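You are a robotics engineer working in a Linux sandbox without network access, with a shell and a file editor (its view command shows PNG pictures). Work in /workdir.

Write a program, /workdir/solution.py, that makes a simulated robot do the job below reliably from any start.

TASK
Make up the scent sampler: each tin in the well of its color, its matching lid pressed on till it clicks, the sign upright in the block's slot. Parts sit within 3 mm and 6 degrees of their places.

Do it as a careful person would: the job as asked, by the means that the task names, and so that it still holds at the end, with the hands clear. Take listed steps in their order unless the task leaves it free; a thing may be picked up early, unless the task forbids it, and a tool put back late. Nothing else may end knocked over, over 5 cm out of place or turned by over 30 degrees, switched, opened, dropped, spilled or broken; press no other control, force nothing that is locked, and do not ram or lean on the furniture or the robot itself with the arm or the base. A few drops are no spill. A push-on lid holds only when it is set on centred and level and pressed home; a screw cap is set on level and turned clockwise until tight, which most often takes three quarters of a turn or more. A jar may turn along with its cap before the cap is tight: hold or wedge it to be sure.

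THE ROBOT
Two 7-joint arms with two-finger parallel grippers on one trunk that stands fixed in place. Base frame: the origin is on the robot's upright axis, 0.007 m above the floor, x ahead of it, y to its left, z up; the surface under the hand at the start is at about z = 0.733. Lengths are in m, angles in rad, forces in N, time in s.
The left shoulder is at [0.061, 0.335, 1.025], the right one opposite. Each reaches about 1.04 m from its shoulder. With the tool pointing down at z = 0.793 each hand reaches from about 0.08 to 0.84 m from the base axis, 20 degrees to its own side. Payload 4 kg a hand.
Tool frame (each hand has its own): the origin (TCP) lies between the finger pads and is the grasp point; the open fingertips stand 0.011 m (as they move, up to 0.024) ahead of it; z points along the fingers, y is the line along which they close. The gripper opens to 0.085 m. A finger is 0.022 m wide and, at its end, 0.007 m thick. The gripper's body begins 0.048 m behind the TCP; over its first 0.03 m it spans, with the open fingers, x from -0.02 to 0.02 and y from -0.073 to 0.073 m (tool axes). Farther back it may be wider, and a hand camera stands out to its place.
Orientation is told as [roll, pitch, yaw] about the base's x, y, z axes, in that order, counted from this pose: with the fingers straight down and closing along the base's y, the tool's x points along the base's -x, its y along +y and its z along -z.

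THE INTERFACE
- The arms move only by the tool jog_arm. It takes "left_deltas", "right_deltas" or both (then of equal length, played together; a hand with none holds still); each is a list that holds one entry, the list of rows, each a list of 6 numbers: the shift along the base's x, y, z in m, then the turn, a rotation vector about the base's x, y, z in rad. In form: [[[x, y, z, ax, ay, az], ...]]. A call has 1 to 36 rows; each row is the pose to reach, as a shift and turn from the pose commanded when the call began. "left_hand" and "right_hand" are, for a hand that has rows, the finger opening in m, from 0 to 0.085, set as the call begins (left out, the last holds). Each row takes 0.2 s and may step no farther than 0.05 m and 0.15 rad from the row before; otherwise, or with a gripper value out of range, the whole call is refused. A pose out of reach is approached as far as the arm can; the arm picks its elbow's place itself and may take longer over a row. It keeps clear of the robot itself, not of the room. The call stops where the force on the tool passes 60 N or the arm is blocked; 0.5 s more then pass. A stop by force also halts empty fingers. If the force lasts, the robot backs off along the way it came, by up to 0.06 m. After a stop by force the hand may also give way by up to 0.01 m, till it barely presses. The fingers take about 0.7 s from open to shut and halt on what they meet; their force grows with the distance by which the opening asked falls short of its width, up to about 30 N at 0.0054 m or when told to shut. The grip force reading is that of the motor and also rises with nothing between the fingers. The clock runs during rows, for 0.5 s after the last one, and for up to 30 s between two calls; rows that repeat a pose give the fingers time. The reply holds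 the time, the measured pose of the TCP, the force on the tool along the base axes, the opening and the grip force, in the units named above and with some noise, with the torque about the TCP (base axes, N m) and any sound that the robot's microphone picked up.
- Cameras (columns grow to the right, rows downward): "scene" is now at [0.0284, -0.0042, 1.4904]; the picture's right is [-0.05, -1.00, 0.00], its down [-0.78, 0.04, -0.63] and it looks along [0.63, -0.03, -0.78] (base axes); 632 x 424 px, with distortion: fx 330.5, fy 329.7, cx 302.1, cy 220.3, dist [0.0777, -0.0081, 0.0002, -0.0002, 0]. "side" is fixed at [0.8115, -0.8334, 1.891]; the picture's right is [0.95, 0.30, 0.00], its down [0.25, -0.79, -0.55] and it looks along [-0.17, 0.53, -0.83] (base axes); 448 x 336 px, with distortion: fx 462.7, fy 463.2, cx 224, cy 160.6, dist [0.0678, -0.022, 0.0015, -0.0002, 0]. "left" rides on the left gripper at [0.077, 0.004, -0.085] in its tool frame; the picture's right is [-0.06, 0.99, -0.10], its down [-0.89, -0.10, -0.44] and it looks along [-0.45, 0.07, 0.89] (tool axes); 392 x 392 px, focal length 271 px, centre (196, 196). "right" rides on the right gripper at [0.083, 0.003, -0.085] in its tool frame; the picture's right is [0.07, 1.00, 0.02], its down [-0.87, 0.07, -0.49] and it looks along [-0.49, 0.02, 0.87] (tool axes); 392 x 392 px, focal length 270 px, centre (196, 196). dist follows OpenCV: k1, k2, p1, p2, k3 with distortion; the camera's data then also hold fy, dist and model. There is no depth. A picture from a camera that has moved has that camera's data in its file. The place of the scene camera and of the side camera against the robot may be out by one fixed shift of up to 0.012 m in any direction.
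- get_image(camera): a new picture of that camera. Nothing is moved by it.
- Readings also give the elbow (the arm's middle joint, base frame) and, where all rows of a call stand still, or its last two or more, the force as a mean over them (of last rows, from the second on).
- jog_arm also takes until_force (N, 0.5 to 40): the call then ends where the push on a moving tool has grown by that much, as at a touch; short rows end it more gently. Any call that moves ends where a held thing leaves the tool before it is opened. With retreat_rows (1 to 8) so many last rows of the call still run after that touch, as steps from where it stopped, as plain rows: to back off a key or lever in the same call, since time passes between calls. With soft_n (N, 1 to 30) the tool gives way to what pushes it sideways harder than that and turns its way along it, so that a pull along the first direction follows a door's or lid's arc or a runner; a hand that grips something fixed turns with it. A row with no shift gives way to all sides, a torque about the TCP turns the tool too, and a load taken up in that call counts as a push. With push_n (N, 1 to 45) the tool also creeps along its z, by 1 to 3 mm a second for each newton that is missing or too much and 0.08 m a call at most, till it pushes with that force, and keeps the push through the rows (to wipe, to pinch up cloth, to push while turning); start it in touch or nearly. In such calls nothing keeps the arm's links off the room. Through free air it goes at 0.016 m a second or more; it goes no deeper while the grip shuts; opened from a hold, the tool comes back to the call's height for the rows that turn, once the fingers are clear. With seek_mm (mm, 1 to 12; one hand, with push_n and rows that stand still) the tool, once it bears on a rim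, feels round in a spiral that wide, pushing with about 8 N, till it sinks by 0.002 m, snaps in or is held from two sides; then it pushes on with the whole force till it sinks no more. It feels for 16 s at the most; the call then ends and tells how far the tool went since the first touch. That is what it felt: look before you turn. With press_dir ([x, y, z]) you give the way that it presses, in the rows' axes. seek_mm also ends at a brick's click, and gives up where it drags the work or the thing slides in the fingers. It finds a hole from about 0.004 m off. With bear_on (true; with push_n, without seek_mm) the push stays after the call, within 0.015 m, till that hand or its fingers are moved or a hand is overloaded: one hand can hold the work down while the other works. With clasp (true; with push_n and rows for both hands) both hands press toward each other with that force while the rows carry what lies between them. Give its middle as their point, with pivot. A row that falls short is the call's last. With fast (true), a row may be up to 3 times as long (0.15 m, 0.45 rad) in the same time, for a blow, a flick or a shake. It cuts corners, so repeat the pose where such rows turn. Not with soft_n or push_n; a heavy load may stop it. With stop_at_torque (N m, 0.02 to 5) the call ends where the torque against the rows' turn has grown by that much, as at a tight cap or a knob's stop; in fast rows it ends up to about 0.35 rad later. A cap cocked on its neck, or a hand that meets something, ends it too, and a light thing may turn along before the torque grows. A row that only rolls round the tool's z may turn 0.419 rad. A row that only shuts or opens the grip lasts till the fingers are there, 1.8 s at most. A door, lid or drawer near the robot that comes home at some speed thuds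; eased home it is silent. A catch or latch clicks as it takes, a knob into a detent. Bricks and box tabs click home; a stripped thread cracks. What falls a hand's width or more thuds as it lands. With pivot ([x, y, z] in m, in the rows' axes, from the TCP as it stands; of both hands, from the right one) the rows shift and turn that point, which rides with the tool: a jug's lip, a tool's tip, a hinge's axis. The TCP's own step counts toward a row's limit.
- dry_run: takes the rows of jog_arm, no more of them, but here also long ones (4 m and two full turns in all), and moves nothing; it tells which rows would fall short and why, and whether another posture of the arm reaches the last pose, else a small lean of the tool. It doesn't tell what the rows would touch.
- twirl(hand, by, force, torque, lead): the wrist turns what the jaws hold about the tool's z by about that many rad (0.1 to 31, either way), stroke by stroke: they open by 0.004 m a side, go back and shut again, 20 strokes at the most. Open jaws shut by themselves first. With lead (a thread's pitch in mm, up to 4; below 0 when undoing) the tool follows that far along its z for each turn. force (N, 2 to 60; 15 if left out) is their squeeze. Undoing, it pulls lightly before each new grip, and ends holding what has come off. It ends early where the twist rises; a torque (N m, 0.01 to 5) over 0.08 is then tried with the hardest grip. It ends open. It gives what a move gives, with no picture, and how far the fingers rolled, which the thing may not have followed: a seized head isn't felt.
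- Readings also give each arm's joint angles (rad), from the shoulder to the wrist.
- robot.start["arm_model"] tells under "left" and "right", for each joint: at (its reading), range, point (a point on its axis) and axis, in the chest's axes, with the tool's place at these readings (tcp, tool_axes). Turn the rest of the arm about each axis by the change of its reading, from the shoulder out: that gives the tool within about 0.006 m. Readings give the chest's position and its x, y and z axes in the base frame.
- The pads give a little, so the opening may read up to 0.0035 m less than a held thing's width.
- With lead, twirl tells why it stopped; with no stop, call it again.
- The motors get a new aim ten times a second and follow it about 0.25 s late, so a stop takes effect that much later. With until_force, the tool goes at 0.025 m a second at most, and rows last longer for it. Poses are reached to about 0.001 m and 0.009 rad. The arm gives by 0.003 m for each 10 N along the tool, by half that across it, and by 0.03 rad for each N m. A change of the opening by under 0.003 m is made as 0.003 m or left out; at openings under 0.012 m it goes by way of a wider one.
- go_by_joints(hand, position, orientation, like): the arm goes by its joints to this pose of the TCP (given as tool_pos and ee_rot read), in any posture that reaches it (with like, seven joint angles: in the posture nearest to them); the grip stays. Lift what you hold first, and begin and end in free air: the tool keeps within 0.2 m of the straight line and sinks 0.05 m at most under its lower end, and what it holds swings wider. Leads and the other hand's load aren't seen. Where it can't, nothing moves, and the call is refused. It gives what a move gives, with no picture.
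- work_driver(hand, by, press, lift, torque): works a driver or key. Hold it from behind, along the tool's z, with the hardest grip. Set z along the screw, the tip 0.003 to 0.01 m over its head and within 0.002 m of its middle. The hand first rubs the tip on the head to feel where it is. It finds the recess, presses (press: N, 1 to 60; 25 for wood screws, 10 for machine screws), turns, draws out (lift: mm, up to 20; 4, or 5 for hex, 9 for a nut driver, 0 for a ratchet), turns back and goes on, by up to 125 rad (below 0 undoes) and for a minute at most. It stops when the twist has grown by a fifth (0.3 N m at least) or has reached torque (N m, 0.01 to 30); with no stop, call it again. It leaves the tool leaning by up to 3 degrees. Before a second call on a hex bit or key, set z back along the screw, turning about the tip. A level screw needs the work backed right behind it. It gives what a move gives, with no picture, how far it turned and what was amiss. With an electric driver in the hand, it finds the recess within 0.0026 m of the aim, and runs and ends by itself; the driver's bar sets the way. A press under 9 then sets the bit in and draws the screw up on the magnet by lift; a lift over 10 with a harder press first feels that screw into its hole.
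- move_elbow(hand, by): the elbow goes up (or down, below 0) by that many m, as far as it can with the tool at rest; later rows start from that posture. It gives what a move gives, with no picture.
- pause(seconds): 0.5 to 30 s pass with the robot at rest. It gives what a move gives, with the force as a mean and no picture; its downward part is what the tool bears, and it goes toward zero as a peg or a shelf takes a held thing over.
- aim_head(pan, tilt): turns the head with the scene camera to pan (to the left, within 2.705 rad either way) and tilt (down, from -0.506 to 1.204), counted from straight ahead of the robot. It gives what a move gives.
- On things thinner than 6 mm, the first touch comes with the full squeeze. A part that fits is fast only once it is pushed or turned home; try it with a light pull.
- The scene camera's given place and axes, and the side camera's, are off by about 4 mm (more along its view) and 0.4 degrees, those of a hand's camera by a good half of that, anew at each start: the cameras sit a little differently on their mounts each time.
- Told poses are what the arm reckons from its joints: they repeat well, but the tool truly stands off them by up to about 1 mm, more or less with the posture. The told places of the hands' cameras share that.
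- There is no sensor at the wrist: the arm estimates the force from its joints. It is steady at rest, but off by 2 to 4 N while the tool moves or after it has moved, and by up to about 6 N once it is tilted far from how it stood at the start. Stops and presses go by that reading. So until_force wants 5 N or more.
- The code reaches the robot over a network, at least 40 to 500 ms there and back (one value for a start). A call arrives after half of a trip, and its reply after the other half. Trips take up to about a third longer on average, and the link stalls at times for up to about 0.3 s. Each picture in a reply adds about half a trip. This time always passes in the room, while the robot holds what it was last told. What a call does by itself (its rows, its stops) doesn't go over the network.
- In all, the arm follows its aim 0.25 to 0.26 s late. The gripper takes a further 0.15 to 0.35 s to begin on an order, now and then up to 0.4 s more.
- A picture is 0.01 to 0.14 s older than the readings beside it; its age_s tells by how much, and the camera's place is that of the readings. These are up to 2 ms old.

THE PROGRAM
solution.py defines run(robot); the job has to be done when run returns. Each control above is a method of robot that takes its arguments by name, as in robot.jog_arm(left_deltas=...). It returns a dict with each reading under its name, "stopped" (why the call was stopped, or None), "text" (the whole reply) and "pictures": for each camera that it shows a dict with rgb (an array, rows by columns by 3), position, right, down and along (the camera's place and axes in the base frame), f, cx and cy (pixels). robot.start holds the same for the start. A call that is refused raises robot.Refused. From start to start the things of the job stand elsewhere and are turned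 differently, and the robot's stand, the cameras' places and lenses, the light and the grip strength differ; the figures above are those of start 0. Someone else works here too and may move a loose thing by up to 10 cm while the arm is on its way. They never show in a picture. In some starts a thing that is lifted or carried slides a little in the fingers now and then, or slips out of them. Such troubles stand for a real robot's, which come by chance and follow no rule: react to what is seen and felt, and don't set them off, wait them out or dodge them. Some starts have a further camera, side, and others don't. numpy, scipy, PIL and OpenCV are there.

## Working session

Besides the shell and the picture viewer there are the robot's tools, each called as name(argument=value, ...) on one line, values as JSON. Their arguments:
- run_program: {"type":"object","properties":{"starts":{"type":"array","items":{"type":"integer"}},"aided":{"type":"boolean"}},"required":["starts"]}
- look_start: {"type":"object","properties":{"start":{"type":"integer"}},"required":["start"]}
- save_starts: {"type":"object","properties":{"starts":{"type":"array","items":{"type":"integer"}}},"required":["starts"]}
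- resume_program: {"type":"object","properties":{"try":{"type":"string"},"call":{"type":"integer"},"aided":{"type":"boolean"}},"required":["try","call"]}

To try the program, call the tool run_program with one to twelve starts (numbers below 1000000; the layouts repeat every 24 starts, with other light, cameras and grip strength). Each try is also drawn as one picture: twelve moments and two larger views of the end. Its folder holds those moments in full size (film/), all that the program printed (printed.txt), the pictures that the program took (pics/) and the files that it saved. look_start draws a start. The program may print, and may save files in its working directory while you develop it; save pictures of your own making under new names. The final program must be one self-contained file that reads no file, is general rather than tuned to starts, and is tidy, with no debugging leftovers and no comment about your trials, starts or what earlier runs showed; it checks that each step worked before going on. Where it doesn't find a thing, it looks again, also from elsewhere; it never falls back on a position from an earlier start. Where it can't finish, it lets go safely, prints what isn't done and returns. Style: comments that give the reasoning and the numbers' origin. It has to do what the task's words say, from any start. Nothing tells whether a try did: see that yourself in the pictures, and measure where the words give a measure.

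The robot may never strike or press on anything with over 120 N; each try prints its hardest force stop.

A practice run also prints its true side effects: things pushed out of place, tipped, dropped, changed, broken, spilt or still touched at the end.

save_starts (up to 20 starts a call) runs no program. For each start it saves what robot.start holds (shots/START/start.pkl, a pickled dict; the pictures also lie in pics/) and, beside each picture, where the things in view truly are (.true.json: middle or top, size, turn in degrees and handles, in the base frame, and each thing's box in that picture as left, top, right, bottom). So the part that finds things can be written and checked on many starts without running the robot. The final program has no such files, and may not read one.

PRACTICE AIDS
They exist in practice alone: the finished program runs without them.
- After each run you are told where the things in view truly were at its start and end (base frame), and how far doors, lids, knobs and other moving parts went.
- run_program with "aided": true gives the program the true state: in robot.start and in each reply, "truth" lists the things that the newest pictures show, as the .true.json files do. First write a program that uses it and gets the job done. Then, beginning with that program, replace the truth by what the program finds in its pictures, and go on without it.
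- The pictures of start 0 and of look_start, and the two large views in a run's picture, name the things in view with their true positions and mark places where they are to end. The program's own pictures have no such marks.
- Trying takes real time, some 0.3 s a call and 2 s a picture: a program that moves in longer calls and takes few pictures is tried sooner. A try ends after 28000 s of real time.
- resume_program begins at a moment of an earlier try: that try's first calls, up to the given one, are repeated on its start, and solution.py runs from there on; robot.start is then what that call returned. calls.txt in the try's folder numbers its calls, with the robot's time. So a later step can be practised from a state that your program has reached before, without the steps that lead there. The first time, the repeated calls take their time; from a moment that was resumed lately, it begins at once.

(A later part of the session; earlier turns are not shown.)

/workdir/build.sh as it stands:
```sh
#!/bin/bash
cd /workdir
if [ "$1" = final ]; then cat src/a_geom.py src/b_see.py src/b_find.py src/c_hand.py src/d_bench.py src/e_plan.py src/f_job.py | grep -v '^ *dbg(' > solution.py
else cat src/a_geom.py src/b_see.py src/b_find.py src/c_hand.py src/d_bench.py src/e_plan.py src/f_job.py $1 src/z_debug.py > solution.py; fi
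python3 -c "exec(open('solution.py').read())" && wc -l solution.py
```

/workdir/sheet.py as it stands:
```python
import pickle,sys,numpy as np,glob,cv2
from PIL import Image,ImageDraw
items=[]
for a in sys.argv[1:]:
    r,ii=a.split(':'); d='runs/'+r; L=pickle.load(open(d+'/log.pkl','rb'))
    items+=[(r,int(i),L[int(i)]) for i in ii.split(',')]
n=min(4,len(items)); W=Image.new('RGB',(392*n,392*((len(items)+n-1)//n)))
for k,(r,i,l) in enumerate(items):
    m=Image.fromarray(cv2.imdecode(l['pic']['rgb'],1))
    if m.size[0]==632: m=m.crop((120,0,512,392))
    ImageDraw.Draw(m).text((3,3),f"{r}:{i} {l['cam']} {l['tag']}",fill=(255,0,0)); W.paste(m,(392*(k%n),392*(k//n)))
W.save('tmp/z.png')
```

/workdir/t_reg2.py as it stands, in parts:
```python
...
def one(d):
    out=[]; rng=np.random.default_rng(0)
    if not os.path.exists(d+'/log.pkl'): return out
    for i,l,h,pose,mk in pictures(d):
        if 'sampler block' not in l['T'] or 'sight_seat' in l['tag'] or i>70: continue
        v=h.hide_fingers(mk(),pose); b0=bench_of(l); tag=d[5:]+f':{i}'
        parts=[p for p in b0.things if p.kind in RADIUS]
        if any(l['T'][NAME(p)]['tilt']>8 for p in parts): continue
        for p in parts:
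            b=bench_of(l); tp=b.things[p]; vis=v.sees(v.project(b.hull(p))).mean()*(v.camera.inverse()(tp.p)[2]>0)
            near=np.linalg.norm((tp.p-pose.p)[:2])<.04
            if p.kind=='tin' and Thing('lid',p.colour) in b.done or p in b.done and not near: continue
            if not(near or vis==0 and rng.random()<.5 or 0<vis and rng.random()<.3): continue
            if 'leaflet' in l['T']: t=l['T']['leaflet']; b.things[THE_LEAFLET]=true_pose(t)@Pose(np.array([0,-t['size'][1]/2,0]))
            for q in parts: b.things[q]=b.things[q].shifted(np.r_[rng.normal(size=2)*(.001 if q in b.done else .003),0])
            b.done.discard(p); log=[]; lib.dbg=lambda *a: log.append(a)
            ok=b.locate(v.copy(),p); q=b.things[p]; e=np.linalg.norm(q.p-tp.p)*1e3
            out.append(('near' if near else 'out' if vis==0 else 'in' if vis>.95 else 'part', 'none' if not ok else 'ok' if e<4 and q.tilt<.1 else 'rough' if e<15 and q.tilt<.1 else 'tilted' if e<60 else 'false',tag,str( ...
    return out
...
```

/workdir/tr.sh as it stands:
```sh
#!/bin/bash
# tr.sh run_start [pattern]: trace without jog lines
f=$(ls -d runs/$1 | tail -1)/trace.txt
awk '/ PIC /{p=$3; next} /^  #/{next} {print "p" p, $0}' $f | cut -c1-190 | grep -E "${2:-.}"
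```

```bash
cd /workdir && OMP_NUM_THREADS=1 timeout 575 python3 t_reg2.py 018 012 022 2>&1 | tail -22; ./build.sh tmp/x_drop.py
```

```text
[(('in', 'ok'), 38), (('near', 'ok'), 943), (('out', 'false'), 25), (('out', 'none'), 2117), (('part', 'false'), 1), (('part', 'none'), 120), (('part', 'ok'), 71), (('part', 'rough'), 2), (('part', 'tilted'), 22)]
part tilted 018_start40:24 the yellow lid 53 72 0.6 0 [(0.23, 72), (0.22, 74)]
out false 018_start49:2 the green lid 408 50 0.0 0 [(0.13, 49), (0.12, 51)]
out false 018_start49:2 the pink lid 299 53 0.0 0 [(0.31, 52), (0.31, 52)]
part tilted 018_start56:39 the blue lid 15 8 0.68 0 [(0.24, 8), (0.21, 10)]
part tilted 018_start58:8 the yellow tin 39 180 0.5 0 [(0.11, 180), (0.08, 173)]
out false 018_start63:2 the green lid 414 56 0.0 0 [(0.2, 56), (0.17, 56)]
out false 018_start63:8 the purple lid 556 49 0.0 0 [(0.14, 49)]
part tilted 018_start63:20 the blue lid 40 83 0.51 0 [(0.12, 82), (0.11, 89)]
part tilted 018_start65:32 the blue lid 41 90 0.45 0 [(0.13, 89), (0.11, 89)]
part tilted 018_start66:7 the green tin 38 180 0.5 0 [(0.24, 180), (0.17, 169)]
out false 018_start68:2 the purple lid 460 53 0.0 0 [(0.22, 52), (0.2, 52)]
out false 018_start69:2 the purple lid 363 51 0.0 0 [(0.15, 50), (0.14, 50)]
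part tilted 018_start69:7 the green tin 40 166 0.71 0 [(0.16, 166), (0.12, 169)]
part tilted 018_start69:29 the pink lid 36 90 0.6 0 [(0.1, 90), (0.01, 112)]
out false 018_start70:2 the pink lid 266 52 0.0 0 [(0.36, 52), (0.35, 52)]
out false 012_start29:31 the yellow lid 223 58 0.0 0 [(0.25, 57)]
part false 012_start59:18 the pink lid 230 56 0.02 0 [(0.22, 55)]
1641 solution.py
```

```bash
cd /workdir && sed -i "s/            if not(near or vis==0/            if p.kind=='lid' and Thing('tin',p.colour) not in b.done: continue\n            if not(near or vis==0/; s/vis==0 and rng.random()<.5/vis==0 and rng.random()<.8/" t_reg2.py && OMP_NUM_THREADS=1 timeout 575 python3 t_reg2.py 018 012 022 2>&1 | tail -22
```

```text
[(('in', 'ok'), 26), (('near', 'ok'), 943), (('out', 'false'), 14), (('out', 'none'), 2063), (('part', 'false'), 2), (('part', 'none'), 108), (('part', 'ok'), 71), (('part', 'rough'), 1), (('part', 'tilted'), 15)]
part false 018_start26:25 the green lid 62 71 0.55 0 [(0.17, 71), (0.15, 89)]
out false 018_start40:2 the yellow tin 237 0 0.0 0.43 [(0.25, 0), (0.23, 2)]
out false 018_start40:7 the purple lid 329 52 0.0 0 [(0.25, 51)]
part tilted 018_start58:7 the yellow tin 39 180 0.5 0 [(0.11, 180), (0.07, 171)]
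part tilted 018_start58:20 the yellow lid 40 90 0.44 0 [(0.2, 89), (0.18, 0)]
part tilted 018_start65:32 the blue lid 41 90 0.45 0 [(0.13, 89), (0.11, 89)]
out false 018_start66:2 the yellow tin 388 0 0.0 0.4 [(0.15, 0)]
out false 018_start66:7 the purple lid 324 50 0.0 0 [(0.13, 50)]
part tilted 018_start68:34 the blue lid 59 59 0.52 0 [(0.21, 59), (0.2, 75)]
part tilted 018_start69:29 the pink lid 36 90 0.6 0 [(0.1, 90), (0.01, 112)]
part tilted 018_start70:27 the green lid 37 90 0.45 0 [(0.18, 89), (0.16, 90)]
part tilted 012_start29:3 the yellow tin 26 90 0.57 0 [(0.1, 89), (0.1, 90)]
part tilted 012_start29:4 the yellow tin 25 90 0.6 0 [(0.11, 89), (0.1, 89)]
out false 012_start29:31 the yellow lid 223 58 0.0 0 [(0.25, 57)]
out false 012_start40:2 the yellow tin 237 0 0.0 0.44 
out false 012_start40:7 the purple lid 329 52 0.0 0 [(0.26, 51)]
out false 012_start5:30 the yellow lid 246 148 0.0 0 [(0.24, 148)]
part false 022_start58:22 the purple lid 61 37 0.6 0 [(0.24, 37), (0.23, 37)]
```

run_program(starts=[71,72,76,85,92,58,66], aided=true)

```text
start 71: the program crashed; ended at 1569 s after 604 calls; force stops 0; side effects: none; picture: runs/023_start71/film.png
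truly, at the start (base frame, m): sampler block middle [0.655, -0.17, 0.743], turned -98.0 degrees; purple tin candle middle [0.596, 0.106, 0.748], turned -24.0 degrees; green tin candle middle [0.535, -0.031, 0.748], turned 173.0 degrees; yellow tin candle middle [0.474, 0.052, 0.748], turned 177.0 degrees; pink tin candle middle [0.518, 0.159, 0.748], turned -58.0 degrees; blue tin candle middle [0.759, 0.066, 0.748], turned 134.0 degrees; sampler sign middle [0.754, -0.232, 0.778], turned 79.0 degrees; purple tin lid middle [0.791, -0.503, 0.737], turned 153.0 degrees; green tin lid middle [0.576, -0.383, 0.737], turned -104.0 degrees; yellow tin lid middle [0.558, -0.515, 0.737], turned 62.0 degrees; pink tin lid middle [0.477, -0.138, 0.737], turned 103.0 degrees; blue tin lid middle [0.776, -0.406, 0.737], turned -7.0 degrees
truly, at the end (base frame, m): sampler block middle [0.655, -0.17, 0.743], turned -98.0 degrees; purple tin candle middle [0.671, -0.043, 0.762], turned -17.0 degrees; green tin candle middle [0.663, -0.107, 0.762], turned -129.0 degrees; yellow tin candle middle [0.655, -0.17, 0.762], turned -176.0 degrees; pink tin candle middle [0.645, -0.234, 0.762], turned -51.0 degrees; blue tin candle middle [0.637, -0.297, 0.762], turned -174.0 degrees; sampler sign middle [0.752, -0.231, 0.778], turned 79.0 degrees; purple tin lid middle [0.808, -0.227, 0.737], turned 19.0 degrees; green tin lid middle [0.576, -0.383, 0.737], turned -104.0 degrees; yellow tin lid middle [0.558, -0.515, 0.737], turned 62.0 degrees; pink tin lid middle [0.477, -0.138, 0.737], turned 103.0 degrees; blue tin lid middle [0.776, -0.406, 0.737], turned -7.0 degrees
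File "solution.py", line 1563, in work
    if not self.attempt(self.bring, ready[0]):
           ~~~~~~~~~~~~^^^^^^^^^^^^^^^^^^^^^^
  File "solution.py", line 1536, in attempt
    step(*arguments)
    ~~~~^^^^^^^^^^^^
  File "solution.py", line 1504, in bring
    plan = self.approach(part)
  File "solution.py", line 1314, in approach
    self.find(part)
    ~~~~~~~~~^^^^^^
  File "solution.py", line 1271, in find
    if thing in self.survey():
                ~~~~~~~~~~~^^
  File "solution.py", line 1257, in survey
    return self.bench.survey(self.robot.get_image(camera="scene")["pictures"]["scene"])
           ~~~~~~~~~~~~~~~~~^^^^^^^^^^^^^^^^^^^^^^^^^^^^^^^^^^^^^^^^^^^^^^^^^^^^^^^^^^^
  File "solution.py", line 926, in survey
    seen.update(spot_parts(view, colour, kinds, self.table, self.scale))
                ~~~~~~~~~~^^^^^^^^^^^^^^^^^^^^^^^^^^^^^^^^^^^^^^^^^^^^^
  File "solution.py", line 564, in spot_parts
    evenness = np.percentile(saturation, 10) / np.percentile(saturation, 80)
               ~~~~~~~~~~~~~^^^^^^^^^^^^^^^^
    return _quantile_unchecked(
        a, q, axis, out, overwrite_input, method, keepdims, weights)
    return _ureduce(a,
                    func=_quantile_ureduce_func,
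    ...<5 lines>...
                    overwrite_input=overwrite_input,
                    method=method)
    r = func(a, **kwargs)
    result = _quantile(arr,
                       quantiles=q,
    ...<2 lines>...
                       out=out,
                       weights=wgt)
    slices_having_nans = np.isnan(arr[-1, ...])
                                  ~~~^^^^^^^^^
IndexError: index -1 is out of bounds for axis 0 with size 0

start 72: the program ran to its end; ended at 690 s after 351 calls; force stops 0; side effects: none; picture: runs/023_start72/film.png
truly, at the start (base frame, m): sampler block middle [0.669, -0.144, 0.746], turned -89.0 degrees; purple tin candle middle [0.533, -0.023, 0.751], turned -149.0 degrees; green tin candle middle [0.688, 0.147, 0.751], turned -38.0 degrees; yellow tin candle middle [0.507, 0.134, 0.751], turned -55.0 degrees; pink tin candle middle [0.659, 0.303, 0.751], turned 25.0 degrees; blue tin candle middle [0.759, 0.087, 0.751], turned 55.0 degrees; sampler sign middle [0.834, -0.186, 0.782], turned 82.0 degrees; purple tin lid middle [0.464, -0.294, 0.739], turned 80.0 degrees; green tin lid middle [0.684, -0.434, 0.739], turned -75.0 degrees; yellow tin lid middle [0.621, -0.396, 0.739], turned 136.0 degrees; pink tin lid middle [0.623, -0.474, 0.739], turned 165.0 degrees; blue tin lid middle [0.779, -0.382, 0.739], turned 73.0 degrees
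truly, at the end (base frame, m): sampler block middle [0.669, -0.144, 0.746], turned -89.0 degrees; purple tin candle middle [0.666, -0.012, 0.765], turned -149.0 degrees; green tin candle middle [0.666, -0.077, 0.765], turned -96.0 degrees; yellow tin candle middle [0.668, -0.145, 0.765], turned -100.0 degrees; pink tin candle middle [0.668, -0.211, 0.765], turned 50.0 degrees; blue tin candle middle [0.669, -0.277, 0.765], turned 78.0 degrees; sampler sign middle [0.713, -0.144, 0.79], turned 91.0 degrees; purple tin lid middle [0.666, -0.012, 0.78], turned 47.0 degrees; green tin lid middle [0.666, -0.077, 0.78], turned -29.0 degrees; yellow tin lid middle [0.668, -0.145, 0.78], turned -155.0 degrees; pink tin lid middle [0.668, -0.211, 0.78], turned 121.0 degrees; blue tin lid middle [0.669, -0.277, 0.78], turned 59.0 degrees
Trouble: DROP the pink tin 2/12 at [-264, 47, 25] tilt 90
Trouble: DROP the blue tin 7/11 at [108, 40, 44] tilt 0
Trouble: the fingers met something on the way down to the purple lid
Trouble: DROP the purple lid 2/11 at [79, -129, 6] tilt 0
Trouble: DROP the yellow lid 4/6 at [26, -32, 50] tilt 44
The sampler is made up.

start 76: the program ran to its end; ended at 347 s after 174 calls; force stops 0; side effects: sampler pink is still touched; picture: runs/023_start76/film.png
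truly, at the start (base frame, m): sampler block middle [0.62, -0.101, 0.757], turned -106.0 degrees; purple tin candle middle [0.502, -0.121, 0.762], turned -75.0 degrees; green tin candle middle [0.444, 0.314, 0.762], turned -37.0 degrees; yellow tin candle middle [0.542, 0.277, 0.762], turned 56.0 degrees; pink tin candle middle [0.629, 0.207, 0.762], turned 152.0 degrees; blue tin candle middle [0.401, 0.13, 0.762], turned -130.0 degrees; sampler sign middle [0.764, -0.175, 0.793], turned 79.0 degrees; purple tin lid middle [0.786, -0.417, 0.75], turned 89.0 degrees; green tin lid middle [0.486, -0.2, 0.75], turned -142.0 degrees; yellow tin lid middle [0.486, -0.353, 0.75], turned -158.0 degrees; pink tin lid middle [0.617, -0.328, 0.75], turned 20.0 degrees; blue tin lid middle [0.33, -0.063, 0.75], turned -150.0 degrees; sign rest middle [0.764, -0.175, 0.754], turned -101.0 degrees
truly, at the end (base frame, m): sampler block middle [0.62, -0.1, 0.757], turned -106.0 degrees; purple tin candle middle [0.654, 0.03, 0.777], turned -25.0 degrees; green tin candle middle [0.637, -0.035, 0.777], turned -39.0 degrees; yellow tin candle middle [0.618, -0.1, 0.777], turned 55.0 degrees; pink tin candle middle [0.394, -0.239, 0.815], turned -75.0 degrees; blue tin candle middle [0.401, 0.13, 0.762], turned -130.0 degrees; sampler sign middle [0.764, -0.175, 0.793], turned 79.0 degrees; purple tin lid middle [0.786, -0.417, 0.75], turned 89.0 degrees; green tin lid middle [0.486, -0.2, 0.75], turned -142.0 degrees; yellow tin lid middle [0.486, -0.353, 0.75], turned -158.0 degrees; pink tin lid middle [0.617, -0.328, 0.75], turned 20.0 degrees; blue tin lid middle [0.33, -0.063, 0.75], turned -150.0 degrees; sign rest middle [0.764, -0.175, 0.754], turned -101.0 degrees
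Trouble: DROP the purple tin 1/5 at [-43, -107, 25] tilt 90
Trouble: DROP the pink tin 12/16 at [456, -229, 26] tilt 90
Trouble: the left arm fell short
Trouble: the left arm fell short
Trouble: the left arm fell short
Trouble: the left arm fell short
Trouble: the left arm fell short
Trouble: the left arm fell short
Not in place: the pink tin, the blue tin, the purple lid, the green lid, the yellow lid, the pink lid, the blue lid, the sign

start 85: the program ran to its end; ended at 992 s after 517 calls; force stops 0; side effects: none; picture: runs/023_start85/film.png
truly, at the start (base frame, m): sampler block middle [0.606, -0.167, 0.758], turned -90.0 degrees; purple tin candle middle [0.663, 0.217, 0.763], turned -53.0 degrees; green tin candle middle [0.35, 0.074, 0.763], turned 35.0 degrees; yellow tin candle middle [0.734, 0.035, 0.763], turned -54.0 degrees; pink tin candle middle [0.325, -0.021, 0.763], turned -164.0 degrees; blue tin candle middle [0.73, -0.029, 0.763], turned 20.0 degrees; sampler sign middle [0.765, -0.287, 0.794], turned -57.0 degrees; purple tin lid middle [0.566, -0.429, 0.752], turned -91.0 degrees; green tin lid middle [0.663, -0.545, 0.752], turned -134.0 degrees; yellow tin lid middle [0.385, -0.258, 0.752], turned 70.0 degrees; pink tin lid middle [0.693, -0.439, 0.752], turned 164.0 degrees; blue tin lid middle [0.424, -0.12, 0.752], turned 167.0 degrees
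truly, at the end (base frame, m): sampler block middle [0.607, -0.167, 0.758], turned -90.0 degrees; purple tin candle middle [0.606, -0.037, 0.777], turned -3.0 degrees; green tin candle middle [0.606, -0.102, 0.777], turned 79.0 degrees; yellow tin candle middle [0.605, -0.167, 0.777], turned -40.0 degrees; pink tin candle middle [0.605, -0.233, 0.777], turned -127.0 degrees; blue tin candle middle [0.604, -0.298, 0.777], turned 13.0 degrees; sampler sign middle [0.65, -0.167, 0.802], turned -90.0 degrees; purple tin lid middle [0.606, -0.037, 0.792], turned -107.0 degrees; green tin lid middle [0.606, -0.102, 0.792], turned -70.0 degrees; yellow tin lid middle [0.605, -0.167, 0.792], turned 89.0 degrees; pink tin lid middle [0.605, -0.233, 0.792], turned 158.0 degrees; blue tin lid middle [0.604, -0.298, 0.792], turned -171.0 degrees
Trouble: DROP the purple tin 1/7 at [-296, 23, 18] tilt 0
Trouble: DROP the pink tin 0/9 at [-122, -240, 18] tilt 0
Trouble: DROP the blue tin 6/9 at [227, -37, 25] tilt 90
Trouble: DROP the purple lid 7/9 at [-91, 3, 57] tilt 0
Trouble: DROP the green lid 9/11 at [-54, -31, 46] tilt 33
Trouble: DROP the yellow lid 3/6 at [-23, -33, 45] tilt 30
Trouble: DROP the pink lid 2/5 at [71, 69, 22] tilt 138
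Trouble: the pink lid doesn't stay put
Trouble: the pink lid is not in the fingers
Trouble: the pink lid doesn't stay put
Trouble: the right arm stopped in row 5 (right hand): the held thing left the tool; the commanded pose is now the measured one
Trouble: the right arm stopped in row 6 (right hand): the held thing left the tool; the commanded pose is now the measured one
Trouble: the right arm stopped in row 1 (right hand): the held thing left the tool; the commanded pose is now the measured one
The sampler is made up.

start 92: the program ran to its end; ended at 1070 s after 570 calls; force stops 0; side effects: none; picture: runs/023_start92/film.png
truly, at the start (base frame, m): sampler block middle [0.642, -0.227, 0.757], turned -102.0 degrees; purple tin candle middle [0.611, 0.135, 0.762], turned -101.0 degrees; green tin candle middle [0.719, -0.013, 0.762], turned 137.0 degrees; yellow tin candle middle [0.734, 0.056, 0.762], turned -6.0 degrees; pink tin candle middle [0.513, -0.087, 0.762], turned 162.0 degrees; blue tin candle middle [0.517, 0.029, 0.762], turned -84.0 degrees; sampler sign middle [0.748, -0.28, 0.794], turned 83.0 degrees; purple tin lid middle [0.726, -0.544, 0.75], turned -125.0 degrees; green tin lid middle [0.589, -0.599, 0.75], turned 108.0 degrees; yellow tin lid middle [0.47, -0.195, 0.75], turned 117.0 degrees; pink tin lid middle [0.518, -0.586, 0.75], turned 152.0 degrees; blue tin lid middle [0.455, -0.344, 0.75], turned -102.0 degrees; sign rest middle [0.748, -0.28, 0.754], turned -97.0 degrees
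truly, at the end (base frame, m): sampler block middle [0.642, -0.227, 0.757], turned -102.0 degrees; purple tin candle middle [0.67, -0.092, 0.777], turned -104.0 degrees; green tin candle middle [0.655, -0.159, 0.777], turned 170.0 degrees; yellow tin candle middle [0.64, -0.227, 0.777], turned -18.0 degrees; pink tin candle middle [0.626, -0.295, 0.777], turned 165.0 degrees; blue tin candle middle [0.61, -0.363, 0.777], turned -82.0 degrees; sampler sign middle [0.687, -0.236, 0.803], turned 78.0 degrees; purple tin lid middle [0.67, -0.092, 0.792], turned -54.0 degrees; green tin lid middle [0.655, -0.159, 0.792], turned 141.0 degrees; yellow tin lid middle [0.64, -0.227, 0.792], turned 119.0 degrees; pink tin lid middle [0.626, -0.295, 0.792], turned -26.0 degrees; blue tin lid middle [0.479, -0.2, 0.75], turned -11.0 degrees
Trouble: DROP the pink tin 5/6 at [108, -13, 46] tilt 0
Trouble: DROP the purple lid 3/12 at [73, 69, 25] tilt 129
Trouble: DROP the pink lid 3/7 at [262, -16, 7] tilt 180
Trouble: DROP the blue lid 2/3 at [164, -27, 48] tilt 32
Trouble: the blue lid doesn't stay put
Trouble: the blue lid doesn't stay put
Trouble: the blue lid doesn't stay put
Trouble: the blue lid doesn't sit right
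Trouble: the blue lid doesn't sit right
Not in place: the blue lid

start 58: the program ran to its end; ended at 789 s after 393 calls; force stops 0; side effects: none; picture: runs/023_start58/film.png
truly, at the start (base frame, m): sampler block middle [0.662, 0.073, 0.762], turned -90.0 degrees; purple tin candle middle [0.759, 0.397, 0.768], turned 125.0 degrees; green tin candle middle [0.524, 0.329, 0.768], turned 8.0 degrees; yellow tin candle middle [0.451, 0.194, 0.768], turned -140.0 degrees; pink tin candle middle [0.489, -0.081, 0.768], turned 53.0 degrees; blue tin candle middle [0.547, 0.223, 0.768], turned -126.0 degrees; sampler sign middle [0.782, 0.032, 0.8], turned 85.0 degrees; purple tin lid middle [0.636, -0.23, 0.755], turned -109.0 degrees; green tin lid middle [0.876, -0.142, 0.755], turned 33.0 degrees; yellow tin lid middle [0.518, 0.083, 0.755], turned -24.0 degrees; pink tin lid middle [0.73, -0.239, 0.755], turned 77.0 degrees; blue tin lid middle [0.622, -0.357, 0.755], turned 147.0 degrees; sign rest middle [0.782, 0.032, 0.759], turned -95.0 degrees
truly, at the end (base frame, m): sampler block middle [0.662, 0.074, 0.762], turned -90.0 degrees; purple tin candle middle [0.661, 0.212, 0.783], turned 113.0 degrees; green tin candle middle [0.661, 0.143, 0.783], turned 0.0 degrees; yellow tin candle middle [0.661, 0.073, 0.783], turned -18.0 degrees; pink tin candle middle [0.661, 0.004, 0.783], turned 55.0 degrees; blue tin candle middle [0.66, -0.065, 0.783], turned -110.0 degrees; sampler sign middle [0.707, 0.073, 0.808], turned 90.0 degrees; purple tin lid middle [0.661, 0.212, 0.798], turned -83.0 degrees; green tin lid middle [0.661, 0.143, 0.798], turned 108.0 degrees; yellow tin lid middle [0.661, 0.073, 0.798], turned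 34.0 degrees; pink tin lid middle [0.661, 0.004, 0.798], turned 109.0 degrees; blue tin lid middle [0.66, -0.065, 0.798], turned -169.0 degrees
Trouble: DROP the purple tin 0/6 at [-242, 70, 19] tilt 0
Trouble: DROP the green tin 4/7 at [-71, -33, 46] tilt 0
Trouble: DROP the yellow tin 2/5 at [-1, 34, 53] tilt 90
Trouble: DROP the purple lid 1/10 at [214, 10, 6] tilt 0
Trouble: DROP the yellow lid 1/6 at [-14, -92, 6] tilt 0
Trouble: DROP the pink lid 4/6 at [106, -20, 59] tilt 0
The sampler is made up.

start 66: the program ran to its end; ended at 691 s after 363 calls; force stops 0; side effects: sampler pink on the floor; picture: runs/023_start66/film.png
truly, at the start (base frame, m): sampler block middle [0.66, -0.027, 0.746], turned -100.0 degrees; purple tin candle middle [0.418, -0.042, 0.751], turned -132.0 degrees; green tin candle middle [0.452, 0.043, 0.751], turned -69.0 degrees; yellow tin candle middle [0.525, 0.324, 0.751], turned -84.0 degrees; pink tin candle middle [0.726, 0.276, 0.751], turned -68.0 degrees; blue tin candle middle [0.698, 0.199, 0.751], turned -156.0 degrees; sampler sign middle [0.799, -0.046, 0.782], turned 73.0 degrees; purple tin lid middle [0.505, -0.173, 0.739], turned 115.0 degrees; green tin lid middle [0.565, -0.436, 0.739], turned -38.0 degrees; yellow tin lid middle [0.756, -0.347, 0.739], turned 158.0 degrees; pink tin lid middle [0.869, -0.247, 0.739], turned 69.0 degrees; blue tin lid middle [0.612, -0.27, 0.739], turned -17.0 degrees
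truly, at the end (base frame, m): sampler block middle [0.66, -0.027, 0.746], turned -100.0 degrees; purple tin candle middle [0.682, 0.105, 0.765], turned -22.0 degrees; green tin candle middle [0.67, 0.041, 0.765], turned -66.0 degrees; yellow tin candle middle [0.658, -0.026, 0.765], turned -46.0 degrees; pink tin candle middle [1.042, 0.845, 0.011], turned 15.0 degrees; blue tin candle middle [0.635, -0.159, 0.765], turned -179.0 degrees; sampler sign middle [0.703, -0.034, 0.79], turned 80.0 degrees; purple tin lid middle [0.682, 0.105, 0.78], turned 151.0 degrees; green tin lid middle [0.67, 0.041, 0.78], turned -34.0 degrees; yellow tin lid middle [0.658, -0.026, 0.78], turned 164.0 degrees; pink tin lid middle [0.869, -0.247, 0.739], turned 69.0 degrees; blue tin lid middle [0.635, -0.159, 0.78], turned -12.0 degrees
Trouble: the fingers met something on the way down to the purple tin
Trouble: the fingers met something on the way down to the purple tin
Trouble: DROP the pink tin 4/13 at [-926, 223, -722] tilt 0
Trouble: the pink tin is nowhere to be seen
Trouble: the pink tin is nowhere to be seen
Trouble: the pink tin is nowhere to be seen
Trouble: the pink tin is nowhere to be seen
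Trouble: the pink tin is nowhere to be seen
Trouble: DROP the blue tin 4/9 at [2, -3, 69] tilt 0
Not in place: the pink tin, the pink lid
```

```bash
cd /workdir; grep -B14 -A3 'fingers met' runs/023_start66/trace.txt | cut -c1-215 | head -44; echo =====; grep -B9 -A8 'fingers met' runs/023_start72/trace.txt | cut -c1-215; echo ====; grep -B16 -A12 -m1 'fell short' runs/023_start76/trace.txt | cut -c1-330
```

```text
  #16 l 45.1 1 {'left_hand': 0.085} [0.3994, 0.1993, 0.7925] [-0.003, 0.0, -3.142] F [-1.3, 0.7, 1.2] w 0.085 0.1 j [0.1, 2.1, -0.3]
  #17 PIC 3 left picture<calibration<use<approach
PADS left [0.477, -0.153, -1.939] 0.98
  #18 l 46.3 1  [0.3996, 0.1996, 0.8176] [-0.003, 0.0, 3.142] F [-1.2, 0.6, -0.1] w 0.085 0.1 j [0.1, 2.1, -0.3]
  #19 l 48.3 7 {'left_hand': 0.064} [0.421, -0.0421, 0.8253] [-0.009, 0.0, -3.14] F [-0.8, 0.0, 0.9] w 0.064 0.0 j [0.1, 1.6, -0.7]
  #20 PIC 4 left picture<look<look<approach
UNMOVED 0.85
SEEN the purple tin [-3.589, 0.002, 0.0] 0.0 ERR [-0.7, -0.1, 0.3] tilt 0
PLAN the purple tin left 0.47 [0.0, -0.0, 180.0] [0.0, -0.0, -175.0] True
  #21 l 49.8 1 {'left_hand': 0.064} [0.417, -0.0424, 0.8255] [-0.003, 0.0, -3.142] F [-0.3, -0.1, 1.1] w 0.064 0.1 j [0.1, 1.6, -0.7]
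  #22 PIC 5 left picture<look<look<approach
UNMOVED 0.861
SEEN the purple tin [0.558, 0.669, 0.0] 0.0 ERR [-0.1, 0.5, 0.3] tilt 0
  #23 l 53.1 11 {'until_force': 8} [0.4178, -0.0434, 0.7809] [-0.007, 0.0, -3.142] F [0.4, -0.7, -0.1] w 0.064 0.2 j [0.1, 1.6, -0.7] stopped in row 11 (left hand): touch
PRINT Trouble: the fingers met something on the way down to the purple tin
  #24 l 54.5 4  [0.4174, -0.0416, 0.8261] [-0.004, 0.0, -3.141] F [0.4, 0.3, 1.3] w 0.064 0.0 j [0.1, 1.6, -0.7]
PLAN the purple tin left 0.97 [0.0, -0.0, 180.0] [0.0, -0.0, -175.0] True
  #25 l 55.6 1 {'left_hand': 0.064} [0.4174, -0.0417, 0.8256] [-0.004, 0.0, -3.141] F [0.4, 0.2, 1.3] w 0.064 0.0 j [0.1, 1.6, -0.7]
  #26 PIC 6 left picture<look<look<approach
UNMOVED 0.865
SEEN the purple tin [0.099, -0.212, 0.0] 0.0 ERR [-0.0, 0.3, 0.3] tilt 0
PLAN the purple tin left 0.97 [0.0, -0.0, 180.0] [0.0, -0.0, -175.0] True
  #27 l 57.1 1 {'left_hand': 0.064} [0.4174, -0.0417, 0.8257] [-0.004, 0.0, -3.141] F [0.4, 0.2, 1.4] w 0.064 0.0 j [0.1, 1.6, -0.7]
  #28 PIC 7 left picture<look<look<approach
UNMOVED 0.861
SEEN the purple tin [-0.035, 0.012, 0.0] 0.0 ERR [-0.0, 0.3, 0.3] tilt 0
  #29 l 60.3 11 {'until_force': 8} [0.4174, -0.0422, 0.7808] [-0.007, 0.0, -3.14] F [-1.1, 0.0, 2.7] w 0.064 0.6 j [0.1, 1.6, -0.7] stopped in row 11 (left hand): touch
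PRINT Trouble: the fingers met something on the way down to the purple tin
  #30 l 61.7 4  [0.4174, -0.042, 0.8261] [-0.004, 0.0, -3.141] F [-0.4, -1.4, -1.1] w 0.064 0.1 j [0.1, 1.6, -0.7]
PLAN the purple tin right 2.11 [0.0, 10.0, 120.0] [0.0, 10.0, -130.0] True
  #31 l 67.7 21  [0.321, 0.6796, 0.953] [-0.004, 0.002, 3.142] F [-1.8, -1.0, 0.3] w 0.064 0.0 j [0.2, 1.7, 1.0]
=====
  #155 PIC 35 right picture<look<look<approach
UNMOVED 0.62
SEEN the purple lid [-0.611, -0.17, -0.0] 0.0 ERR [0.1, -1.0, 0.4] tilt 0
PLAN the purple lid right 0.46 [0.0, -0.0, 135.0] [0.0, -0.0, 136.0] True
  #156 r 315.4 1 {'right_hand': 0.0678} [0.464, -0.295, 0.8093] [0.0, 0.004, 2.358] F [2.4, -0.7, 0.3] w 0.068 0.0 j [0.1, 2.0, -0.8]
  #157 PIC 36 right picture<look<look<approach
UNMOVED 0.611
SEEN the purple lid [0.082, -0.126, 0.0] 0.0 ERR [0.2, -1.1, 0.4] tilt 0
  #158 r 318.8 11 {'until_force': 8} [0.4644, -0.2951, 0.7618] [0.001, 0.004, 2.358] F [-0.6, -0.9, 3.9] w 0.069 0.5 j [0.1, 2.0, -0.8] stopped in row 11 (right hand): touch
PRINT Trouble: the fingers met something on the way down to the purple lid
  #159 r 320.3 4  [0.4646, -0.2951, 0.8064] [-0.002, 0.004, 2.358] F [2.4, -0.4, 0.0] w 0.068 0.0 j [0.1, 2.0, -0.8]
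PLAN the purple lid right 0.96 [0.0, -0.0, 135.0] [0.0, -0.0, 136.0] True
  #160 r 321.5 1 {'right_hand': 0.0678} [0.4647, -0.2953, 0.8096] [0.0, 0.004, 2.358] F [1.2, -0.6, -2.0] w 0.068 0.1 j [0.1, 2.0, -0.8]
  #161 PIC 37 right picture<look<look<approach
MOVED 0.592
SEEN the purple lid [-32.794, -41.338, 0.0] 0.0 ERR [0.4, -0.4, 0.4] tilt 0
PLAN the purple lid right 1.02 [0.0, -0.0, 135.0] [0.0, -0.0, 136.0] True
  #162 r 323.0 1  [0.4645, -0.2953, 0.8248] [-0.002, 0.004, 2.358] F [0.6, -2.0, -1.0] w 0.068 0.0 j [0.1, 2.0, -0.8]
====
  #144 PIC 30 left picture<look<look<look_down_on
MOVED 0
FALLEN [(0.43, 90), (0.42, 89), (0.42, 90), (0.16, 90)]
SEEN the pink tin [-0.796, 1.738, 0.064] 90.0 ERR [-0.6, 0.2, 0.2] tilt 90
PLAN the pink tin left 8.42 [17.0, -29.0, 171.0] [0.0, 60.0, -160.0] False
  #145 l 284.6 1 {'left_hand': 0.085} [0.4113, -0.1987, 0.9448] [-0.002, 0.0, -3.136] F [1.8, 1.3, -1.0] w 0.085 0.0 j [0.4, 0.8, -0.8]
  #146 PIC 31 left picture<look<look<look_down_on
MOVED 0
FALLEN [(0.45, 89), (0.42, 90), (0.41, 90), (0.2, 90)]
SEEN the pink tin [0.028, 0.362, 0.0] 90.0 ERR [-0.6, 0.6, 0.2] tilt 90
  #147 l 290.0 7 {'left_hand': 0.0639} [0.3672, -0.1969, 0.8473] [0.298, -0.503, 2.988] F [0.4, 0.4, -0.4] w 0.064 0.0 j [0.1, 0.9, -0.5]
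  #148 l 291.6 1 {'left_hand': 0.0639} [0.3665, -0.1969, 0.8326] [0.3, -0.503, 2.986] F [1.1, -0.7, -2.9] w 0.064 0.1 j [0.1, 1.0, -0.5]
  #149 l 294.6 12 {'until_force': 8} [0.3673, -0.1962, 0.777] [0.3, -0.504, 2.986] F [0.8, -1.0, 0.1] w 0.064 0.0 j [0.1, 1.0, -0.4]
  #150 l 296.6 1 {'left_hand': 0.0} [0.3674, -0.1961, 0.7773] [0.3, -0.504, 2.986] F [0.9, -1.0, 0.3] w 0.05 43.0 j [0.1, 1.0, -0.4]
  #151 l 298.4 6  [0.3675, -0.1958, 0.8129] [0.3, -0.503, 2.986] F [1.0, 0.1, -4.5] w 0.05 43.1 j [0.1, 1.0, -0.5]
  #152 l 302.9 17  [0.3874, -0.2421, 0.8017] [0.047, 0.813, -2.864] F [1.0, -2.5, 2.3] w 0.05 43.7 j [0.7, 1.1, -1.8] left hand out of reach, approached as far as the arm can: row 15 (row 15: the arm would meet the other arm; short by 0.009 m and 0.052 rad)
PRINT Trouble: the left arm fell short
  #153 l 305.6 2  [0.3878, -0.2419, 0.8704] [0.047, 0.811, -2.864] F [-0.9, -1.2, 1.9] w 0.05 43.5 j [0.1, 1.1, -2.0]
  #154 l 309.4 15  [0.3672, -0.1964, 0.8735] [0.302, -0.501, 2.985] F [0.8, -2.1, -2.4] w 0.05 43.3 j [-0.7, 0.9, -0.9]
  #155 l 310.4 2  [0.3678, -0.1963, 0.8083] [0.298, -0.503, 2.983] F [2.0, 1.3, -2.8] w 0.05 44.1 j [-0.7, 0.9, -0.8]
  #156 l 313.2 11 {'until_force': 7} [0.3678, -0.1963, 0.7774] [0.297, -0.503, 2.984] F [2.1, -0.7, 0.8] w 0.05 43.1 j [-0.7, 1.0, -0.8]
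  #157 l 314.9 9 {'until_force': 7} [0.3678, -0.1961, 0.7774] [0.297, -0.503, 2.984] F [2.1, -0.2, 0.4] w 0.05 43.7 j [-0.7, 1.0, -0.8] stopped in row 5 (left hand): touch
  #158 l 316.3 1 {'left_hand': 0.0639} [0.3678, -0.1961, 0.7774] [0.297, -0.503, 2.984] F [2.2, -0.3, 0.2] w 0.064 0.0 j [-0.7, 1.0, -0.8]
  #159 l 317.7 4  [0.3675, -0.1959, 0.8225] [0.296, -0.501, 2.985] F [2.5, -0.8, -1.5] w 0.064 0.1 j [-0.7, 0.9, -0.8]
PLAN the pink tin left 9.92 [17.0, -29.0, 171.0] [0.0, 60.0, -160.0] False
  #160 l 318.9 1  [0.367, -0.1957, 0.847] [0.296, -0.501, 2.985] F [2.2, -0.7, -2.8] w 0.064 0.1 j [-0.7, 0.9, -0.9]
  #161 l 321.0 7 {'left_hand': 0.085} [0.4124, -0.1982, 0.9445] [0.002, 0.003, 3.141] F [0.6, 0.3, -1.9] w 0.085 0.0 j [-0.4, 0.8, -1.1]
  #162 PIC 32 left picture<look<look<look_down_on
MOVED 0
```

```bash
cd /workdir && python3 sheet.py 023_start66:0,5,7 && grep -A16 -m1 'PLAN the purple tin left' runs/022_start66/trace.txt | tail -6 | cut -c1-200;  grep -A22 -m1 'PLAN the purple tin left' runs/022_start66/trace.txt | tail -6 | cut -c1-200; grep -l 'fingers met' runs/*/trace.txt; tail -32 runs/023_start76/trace.txt | cut -c1-300
```

```text
PLAN the purple tin left 0.47 [0.0, -0.0, 180.0] [0.0, -0.0, -175.0] True
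  #21 l 50.0 1 {'left_hand': 0.0639} [0.4171, -0.0419, 0.8258] [-0.003, -0.002, 3.14] F [0.6, 1.7, -0.5] w 0.064 0.0 j [0.1, 1.6, -0.7]
  #22 PIC 5 left picture<look<look<approach
UNMOVED 0.853
SEEN the purple tin [0.042, -0.001, 0.0] 0.0 ERR [-0.3, 0.3, 0.4] tilt 0
  #23 l 53.2 11 {'until_force': 8} [0.4178, -0.0416, 0.7716] [-0.003, -0.002, 3.14] F [1.0, 1.1, 0.2] w 0.064 0.1 j [0.1, 1.6, -0.7]
  #24 l 55.1 1 {'left_hand': 0.0} [0.4176, -0.0417, 0.7715] [-0.003, -0.002, 3.14] F [0.9, 1.2, 0.4] w 0.05 34.6 j [0.1, 1.6, -0.7]
  #25 l 56.9 6  [0.4177, -0.0417, 0.8061] [-0.003, -0.002, 3.14] F [0.2, -0.4, -1.0] w 0.05 34.3 j [0.1, 1.6, -0.7]
  #26 l 57.8 1  [0.4175, -0.0414, 0.8466] [-0.003, -0.002, 3.14] F [0.8, 1.9, -1.3] w 0.05 34.8 j [0.1, 1.5, -0.7]
  #27 l 59.8 7  [0.6434, 0.1031, 0.847] [0.005, -0.002, -3.061] F [2.1, -0.4, -0.2] w 0.05 34.5 j [0.1, 1.0, -0.4]
  #28 PIC 6 left picture<look<sight_seat<seat
HELD the purple tin [0.189, -0.072, -0.392] 0.824 ERR [-0.2, 0.0, -0.2] tilt 0
runs/021_start85/trace.txt
runs/023_start66/trace.txt
runs/023_start72/trace.txt
  #158 l 316.3 1 {'left_hand': 0.0639} [0.3678, -0.1961, 0.7774] [0.297, -0.503, 2.984] F [2.2, -0.3, 0.2] w 0.064 0.0 j [-0.7, 1.0, -0.8]
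  #159 l 317.7 4  [0.3675, -0.1959, 0.8225] [0.296, -0.501, 2.985] F [2.5, -0.8, -1.5] w 0.064 0.1 j [-0.7, 0.9, -0.8]
PLAN the pink tin left 9.92 [17.0, -29.0, 171.0] [0.0, 60.0, -160.0] False
  #160 l 318.9 1  [0.367, -0.1957, 0.847] [0.296, -0.501, 2.985] F [2.2, -0.7, -2.8] w 0.064 0.1 j [-0.7, 0.9, -0.9]
  #161 l 321.0 7 {'left_hand': 0.085} [0.4124, -0.1982, 0.9445] [0.002, 0.003, 3.141] F [0.6, 0.3, -1.9] w 0.085 0.0 j [-0.4, 0.8, -1.1]
  #162 PIC 32 left picture<look<look<look_down_on
MOVED 0
FALLEN [(0.4, 89), (0.39, 90), (0.38, 90), (0.16, 90)]
SEEN the pink tin [-0.515, 1.544, 0.231] 90.0 ERR [-0.6, 1.0, 0.2] tilt 90
PLAN the pink tin left 9.92 [17.0, -29.0, 170.0] [0.0, 60.0, -160.0] False
  #163 l 325.3 1 {'left_hand': 0.085} [0.4121, -0.1968, 0.9436] [0.002, 0.003, 3.14] F [-0.6, -2.3, -0.8] w 0.085 0.0 j [-0.4, 0.8, -1.1]
  #164 PIC 33 left picture<look<look<look_down_on
MOVED 0
FALLEN [(0.4, 89), (0.4, 90), (0.4, 90), (0.16, 89)]
SEEN the pink tin [0.254, -0.276, 0.0] 90.0 ERR [-0.4, 0.9, 0.2] tilt 90
  #165 l 331.1 7 {'left_hand': 0.0639} [0.3676, -0.1951, 0.847] [0.3, -0.504, 2.968] F [2.7, 0.0, -2.4] w 0.064 0.2 j [-0.7, 0.9, -0.8]
  #166 l 331.9 1 {'left_hand': 0.0639} [0.3676, -0.1952, 0.8328] [0.3, -0.504, 2.968] F [0.3, -0.7, -0.9] w 0.064 0.1 j [-0.7, 0.9, -0.8]
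  #167 l 334.9 12 {'until_force': 8} [0.3673, -0.1946, 0.7774] [0.298, -0.504, 2.968] F [1.0, -1.0, -2.0] w 0.064 0.1 j [-0.7, 0.9, -0.8]
  #168 l 336.7 1 {'left_hand': 0.0} [0.3674, -0.1948, 0.7779] [0.298, -0.504, 2.968] F [0.5, -1.0, -2.0] w 0.05 43.2 j [-0.7, 0.9, -0.8]
  #169 l 338.5 6  [0.3673, -0.1954, 0.8127] [0.298, -0.503, 2.968] F [2.7, 1.1, -5.3] w 0.05 43.5 j [-0.7, 0.9, -0.8]
  #170 l 342.3 17  [0.3872, -0.2409, 0.8014] [0.039, 0.834, -2.87] F [-0.6, -2.2, 2.1] w 0.05 43.3 j [0.2, 1.1, -2.1] left hand out of reach, approached as far as the arm can: row 15 (row 15: the arm would meet the other arm; short by 0.007 m and 0.035 rad)
PRINT Trouble: the left arm fell short
  #171 l 344.4 2  [0.3862, -0.2409, 0.824] [0.039, 0.834, -2.87] F [-1.0, -2.0, 1.6] w 0.05 43.3 j [-0.3, 1.1, -2.2] left hand out of reach, approached as far as the arm can: row 1 (row 1: the arm would meet the other arm; short by 0.011 m and 0.0 rad)
PRINT Trouble: the left arm fell short
  #172 l 345.3 2  [0.3862, -0.2408, 0.8239] [0.039, 0.834, -2.87] F [-1.0, -2.0, 1.5] w 0.05 44.0 j [-0.3, 1.1, -2.2] left hand out of reach, approached as far as the arm can: row 1 (row 1: the arm would meet the other arm; short by 0.023 m and 0.0 rad)
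PRINT Trouble: the left arm fell short
  #173 l 346.1 2  [0.3862, -0.2408, 0.8239] [0.039, 0.834, -2.87] F [-1.0, -2.0, 1.5] w 0.05 43.2 j [-0.3, 1.1, -2.2] left hand out of reach, approached as far as the arm can: row 1 (row 1: the arm would meet the other arm; short by 0.023 m and 0.0 rad)
PRINT Trouble: the left arm fell short
  #174 l 347.0 2  [0.3862, -0.2408, 0.8239] [0.039, 0.834, -2.87] F [-0.9, -2.0, 1.5] w 0.05 43.3 j [-0.3, 1.1, -2.2] left hand out of reach, approached as far as the arm can: row 1 (row 1: the arm would meet the other arm; short by 0.023 m and 0.0 rad)
PRINT Trouble: the left arm fell short
PRINT Not in place: the pink tin, the blue tin, the purple lid, the green lid, the yellow lid, the pink lid, the blue lid, the sign
CPU 45.716
```

View /workdir/tmp/z.png

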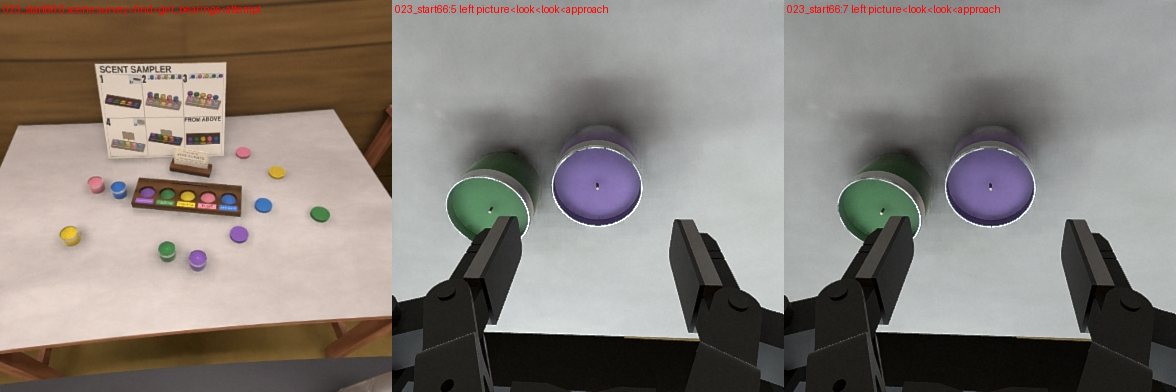

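```bash
cd /workdir && ./tr.sh 023_start92 | grep -A400 'DROP the blue lid' | grep -E 'SEEN|PRINT|SITS|PLAN|FIND' | cut -c1-135 | awk 'NR<16 || NR>44' | head -70
```

```text
p77 PRINT Trouble: DROP the blue lid 2/3 at [164, -27, 48] tilt 32
p77 PLAN the blue lid right 0.95 [0.0, -0.0, -150.0] [0.0, -0.0, -147.0] True
p78 FIND the blue lid
p79 PLAN the blue lid right 2.06 [1.0, 32.0, -146.0] [0.0, -0.0, -147.0] True
p80 FIND the blue lid
p81 PLAN the blue lid right 2.13 [2.0, 31.0, -146.0] [0.0, -0.0, -147.0] True
p82 FIND the blue lid
p83 PLAN the blue lid right 2.13 [-7.0, 30.0, -162.0] [0.0, -0.0, -147.0] True
p84 FIND the blue lid
p85 PLAN the blue lid right 2.15 [-7.0, 31.0, -162.0] [0.0, -0.0, -147.0] True
p86 FIND the blue lid
p87 PLAN the blue lid right 2.14 [-7.0, 30.0, -162.0] [0.0, -0.0, -147.0] True
p88 FIND the blue lid
p89 PRINT Trouble: the blue lid doesn't stay put
p89 PLAN the blue lid right 3.58 [-6.0, 31.0, -160.0] [0.0, -0.0, -147.0] True
p113 PLAN the blue lid right 9.74 [-3.0, 10.0, -153.0] [0.0, -20.0, -132.0] True
p114 SEEN the blue lid [4.249, 2.466, 8.819] 31.322 ERR [1.1, 0.8, -0.1] tilt 32
p114 PLAN the blue lid left 8.88 [-27.0, 19.0, 73.0] [0.0, 40.0, 180.0] False
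p115 SEEN the blue lid [-1.761, -2.272, -0.797] 25.433 ERR [-0.3, -0.8, -0.5] tilt 32
p115 PLAN the blue lid left 4.01 [0.0, -0.0, 180.0] [0.0, -0.0, 180.0] False
p116 SEEN the blue lid [-2.648, 0.492, -0.159] 0.0 ERR [1.1, 0.2, -0.1] tilt 0
p116 PLAN the blue lid left 4.0 [0.0, -0.0, 180.0] [0.0, -0.0, 180.0] False
p117 SEEN the blue lid [-0.155, -0.003, 0.0] 0.0 ERR [0.9, 0.2, -0.1] tilt 0
p117 PLAN the blue lid left 4.0 [0.0, -0.0, -180.0] [0.0, -0.0, 180.0] False
p118 SEEN the blue lid [-0.149, 1.306, -0.428] 0.0 ERR [1.3, 0.8, -0.1] tilt 0
p118 PLAN the blue lid left 4.0 [0.0, -0.0, 180.0] [0.0, -0.0, 180.0] False
p119 SEEN the blue lid [0.29, 0.126, 0.0] 0.0 ERR [1.5, 0.9, -0.1] tilt 0
p119 PLAN the blue lid left 4.01 [-0.0, -0.0, 180.0] [0.0, -0.0, 180.0] False
p120 SEEN the blue lid [-0.056, 0.159, -0.728] 0.0 ERR [1.2, -0.1, -0.1] tilt 0
p120 PLAN the blue lid left 4.0 [0.0, -0.0, 180.0] [0.0, -0.0, 180.0] False
p121 SEEN the blue lid [0.061, 0.268, 0.0] 0.0 ERR [1.3, 0.2, -0.1] tilt 0
p122 SITS the blue lid True [-130.589, -162.755, -41.576] 0.0 ERR [1.2, 0.2, -0.1] tilt 0
p122 PRINT Trouble: the blue lid doesn't sit right
p122 PLAN the blue lid left 4.5 [0.0, -0.0, 180.0] [0.0, -0.0, 180.0] False
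p123 SEEN the blue lid [0.227, 0.252, 0.0] 0.0 ERR [1.5, 0.5, -0.1] tilt 0
p123 PLAN the blue lid left 4.5 [0.0, -0.0, 180.0] [0.0, -0.0, 180.0] False
p124 SEEN the blue lid [-0.074, -0.143, 0.0] 0.0 ERR [1.4, 0.3, -0.1] tilt 0
p124 PLAN the blue lid left 4.5 [-0.0, 0.0, -180.0] [0.0, -0.0, 180.0] False
p125 SEEN the blue lid [-0.335, 0.769, 0.272] 0.0 ERR [1.0, 0.3, -0.1] tilt 0
p125 PLAN the blue lid left 4.5 [0.0, -0.0, 180.0] [0.0, -0.0, 180.0] False
p126 SEEN the blue lid [0.104, 0.042, 0.0] 0.0 ERR [1.1, 0.3, -0.1] tilt 0
p126 PLAN the blue lid left 4.5 [-0.0, 0.0, -180.0] [0.0, -0.0, 180.0] False
p127 SEEN the blue lid [0.452, 0.532, -0.028] 0.0 ERR [0.6, 1.3, -0.1] tilt 0
p127 PLAN the blue lid left 4.5 [0.0, -0.0, 180.0] [0.0, -0.0, 180.0] False
p128 SEEN the blue lid [-0.108, -0.284, 0.0] 0.0 ERR [0.4, 1.0, -0.1] tilt 0
p128 PLAN the blue lid left 4.51 [-0.0, -0.0, -180.0] [0.0, -0.0, 180.0] False
p129 SEEN the blue lid [0.263, 0.556, 0.772] 0.0 ERR [0.4, 1.1, -0.1] tilt 0
p129 PLAN the blue lid left 4.5 [0.0, -0.0, 180.0] [0.0, -0.0, 180.0] False
p130 SEEN the blue lid [-0.035, -0.086, 0.0] 0.0 ERR [0.4, 1.0, -0.1] tilt 0
p131 SITS the blue lid True [-130.967, -162.942, -41.576] 0.0 ERR [1.1, 0.6, -0.1] tilt 0
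p131 PRINT Trouble: the blue lid doesn't sit right
p131 PLAN the sign right 0.44 [0.0, -0.0, -98.0] [0.0, -0.0, -102.0] True
p132 SEEN the sign [3.868, 0.783, 0.0] 3.046 ERR [0.2, 0.5, 0.2] tilt 4
p132 PLAN the sign right 0.4 [-2.0, -0.0, -98.0] [0.0, -0.0, -102.0] True
p133 SEEN the sign [0.223, 0.033, 0.0] 2.921 ERR [0.3, 0.5, 0.2] tilt 4
p136 SITS the sign True [-0.259, -0.282, -0.072] 0.219 ERR [-0.3, 0.2, -0.8] tilt 0
p136 PRINT Not in place: the blue lid
```

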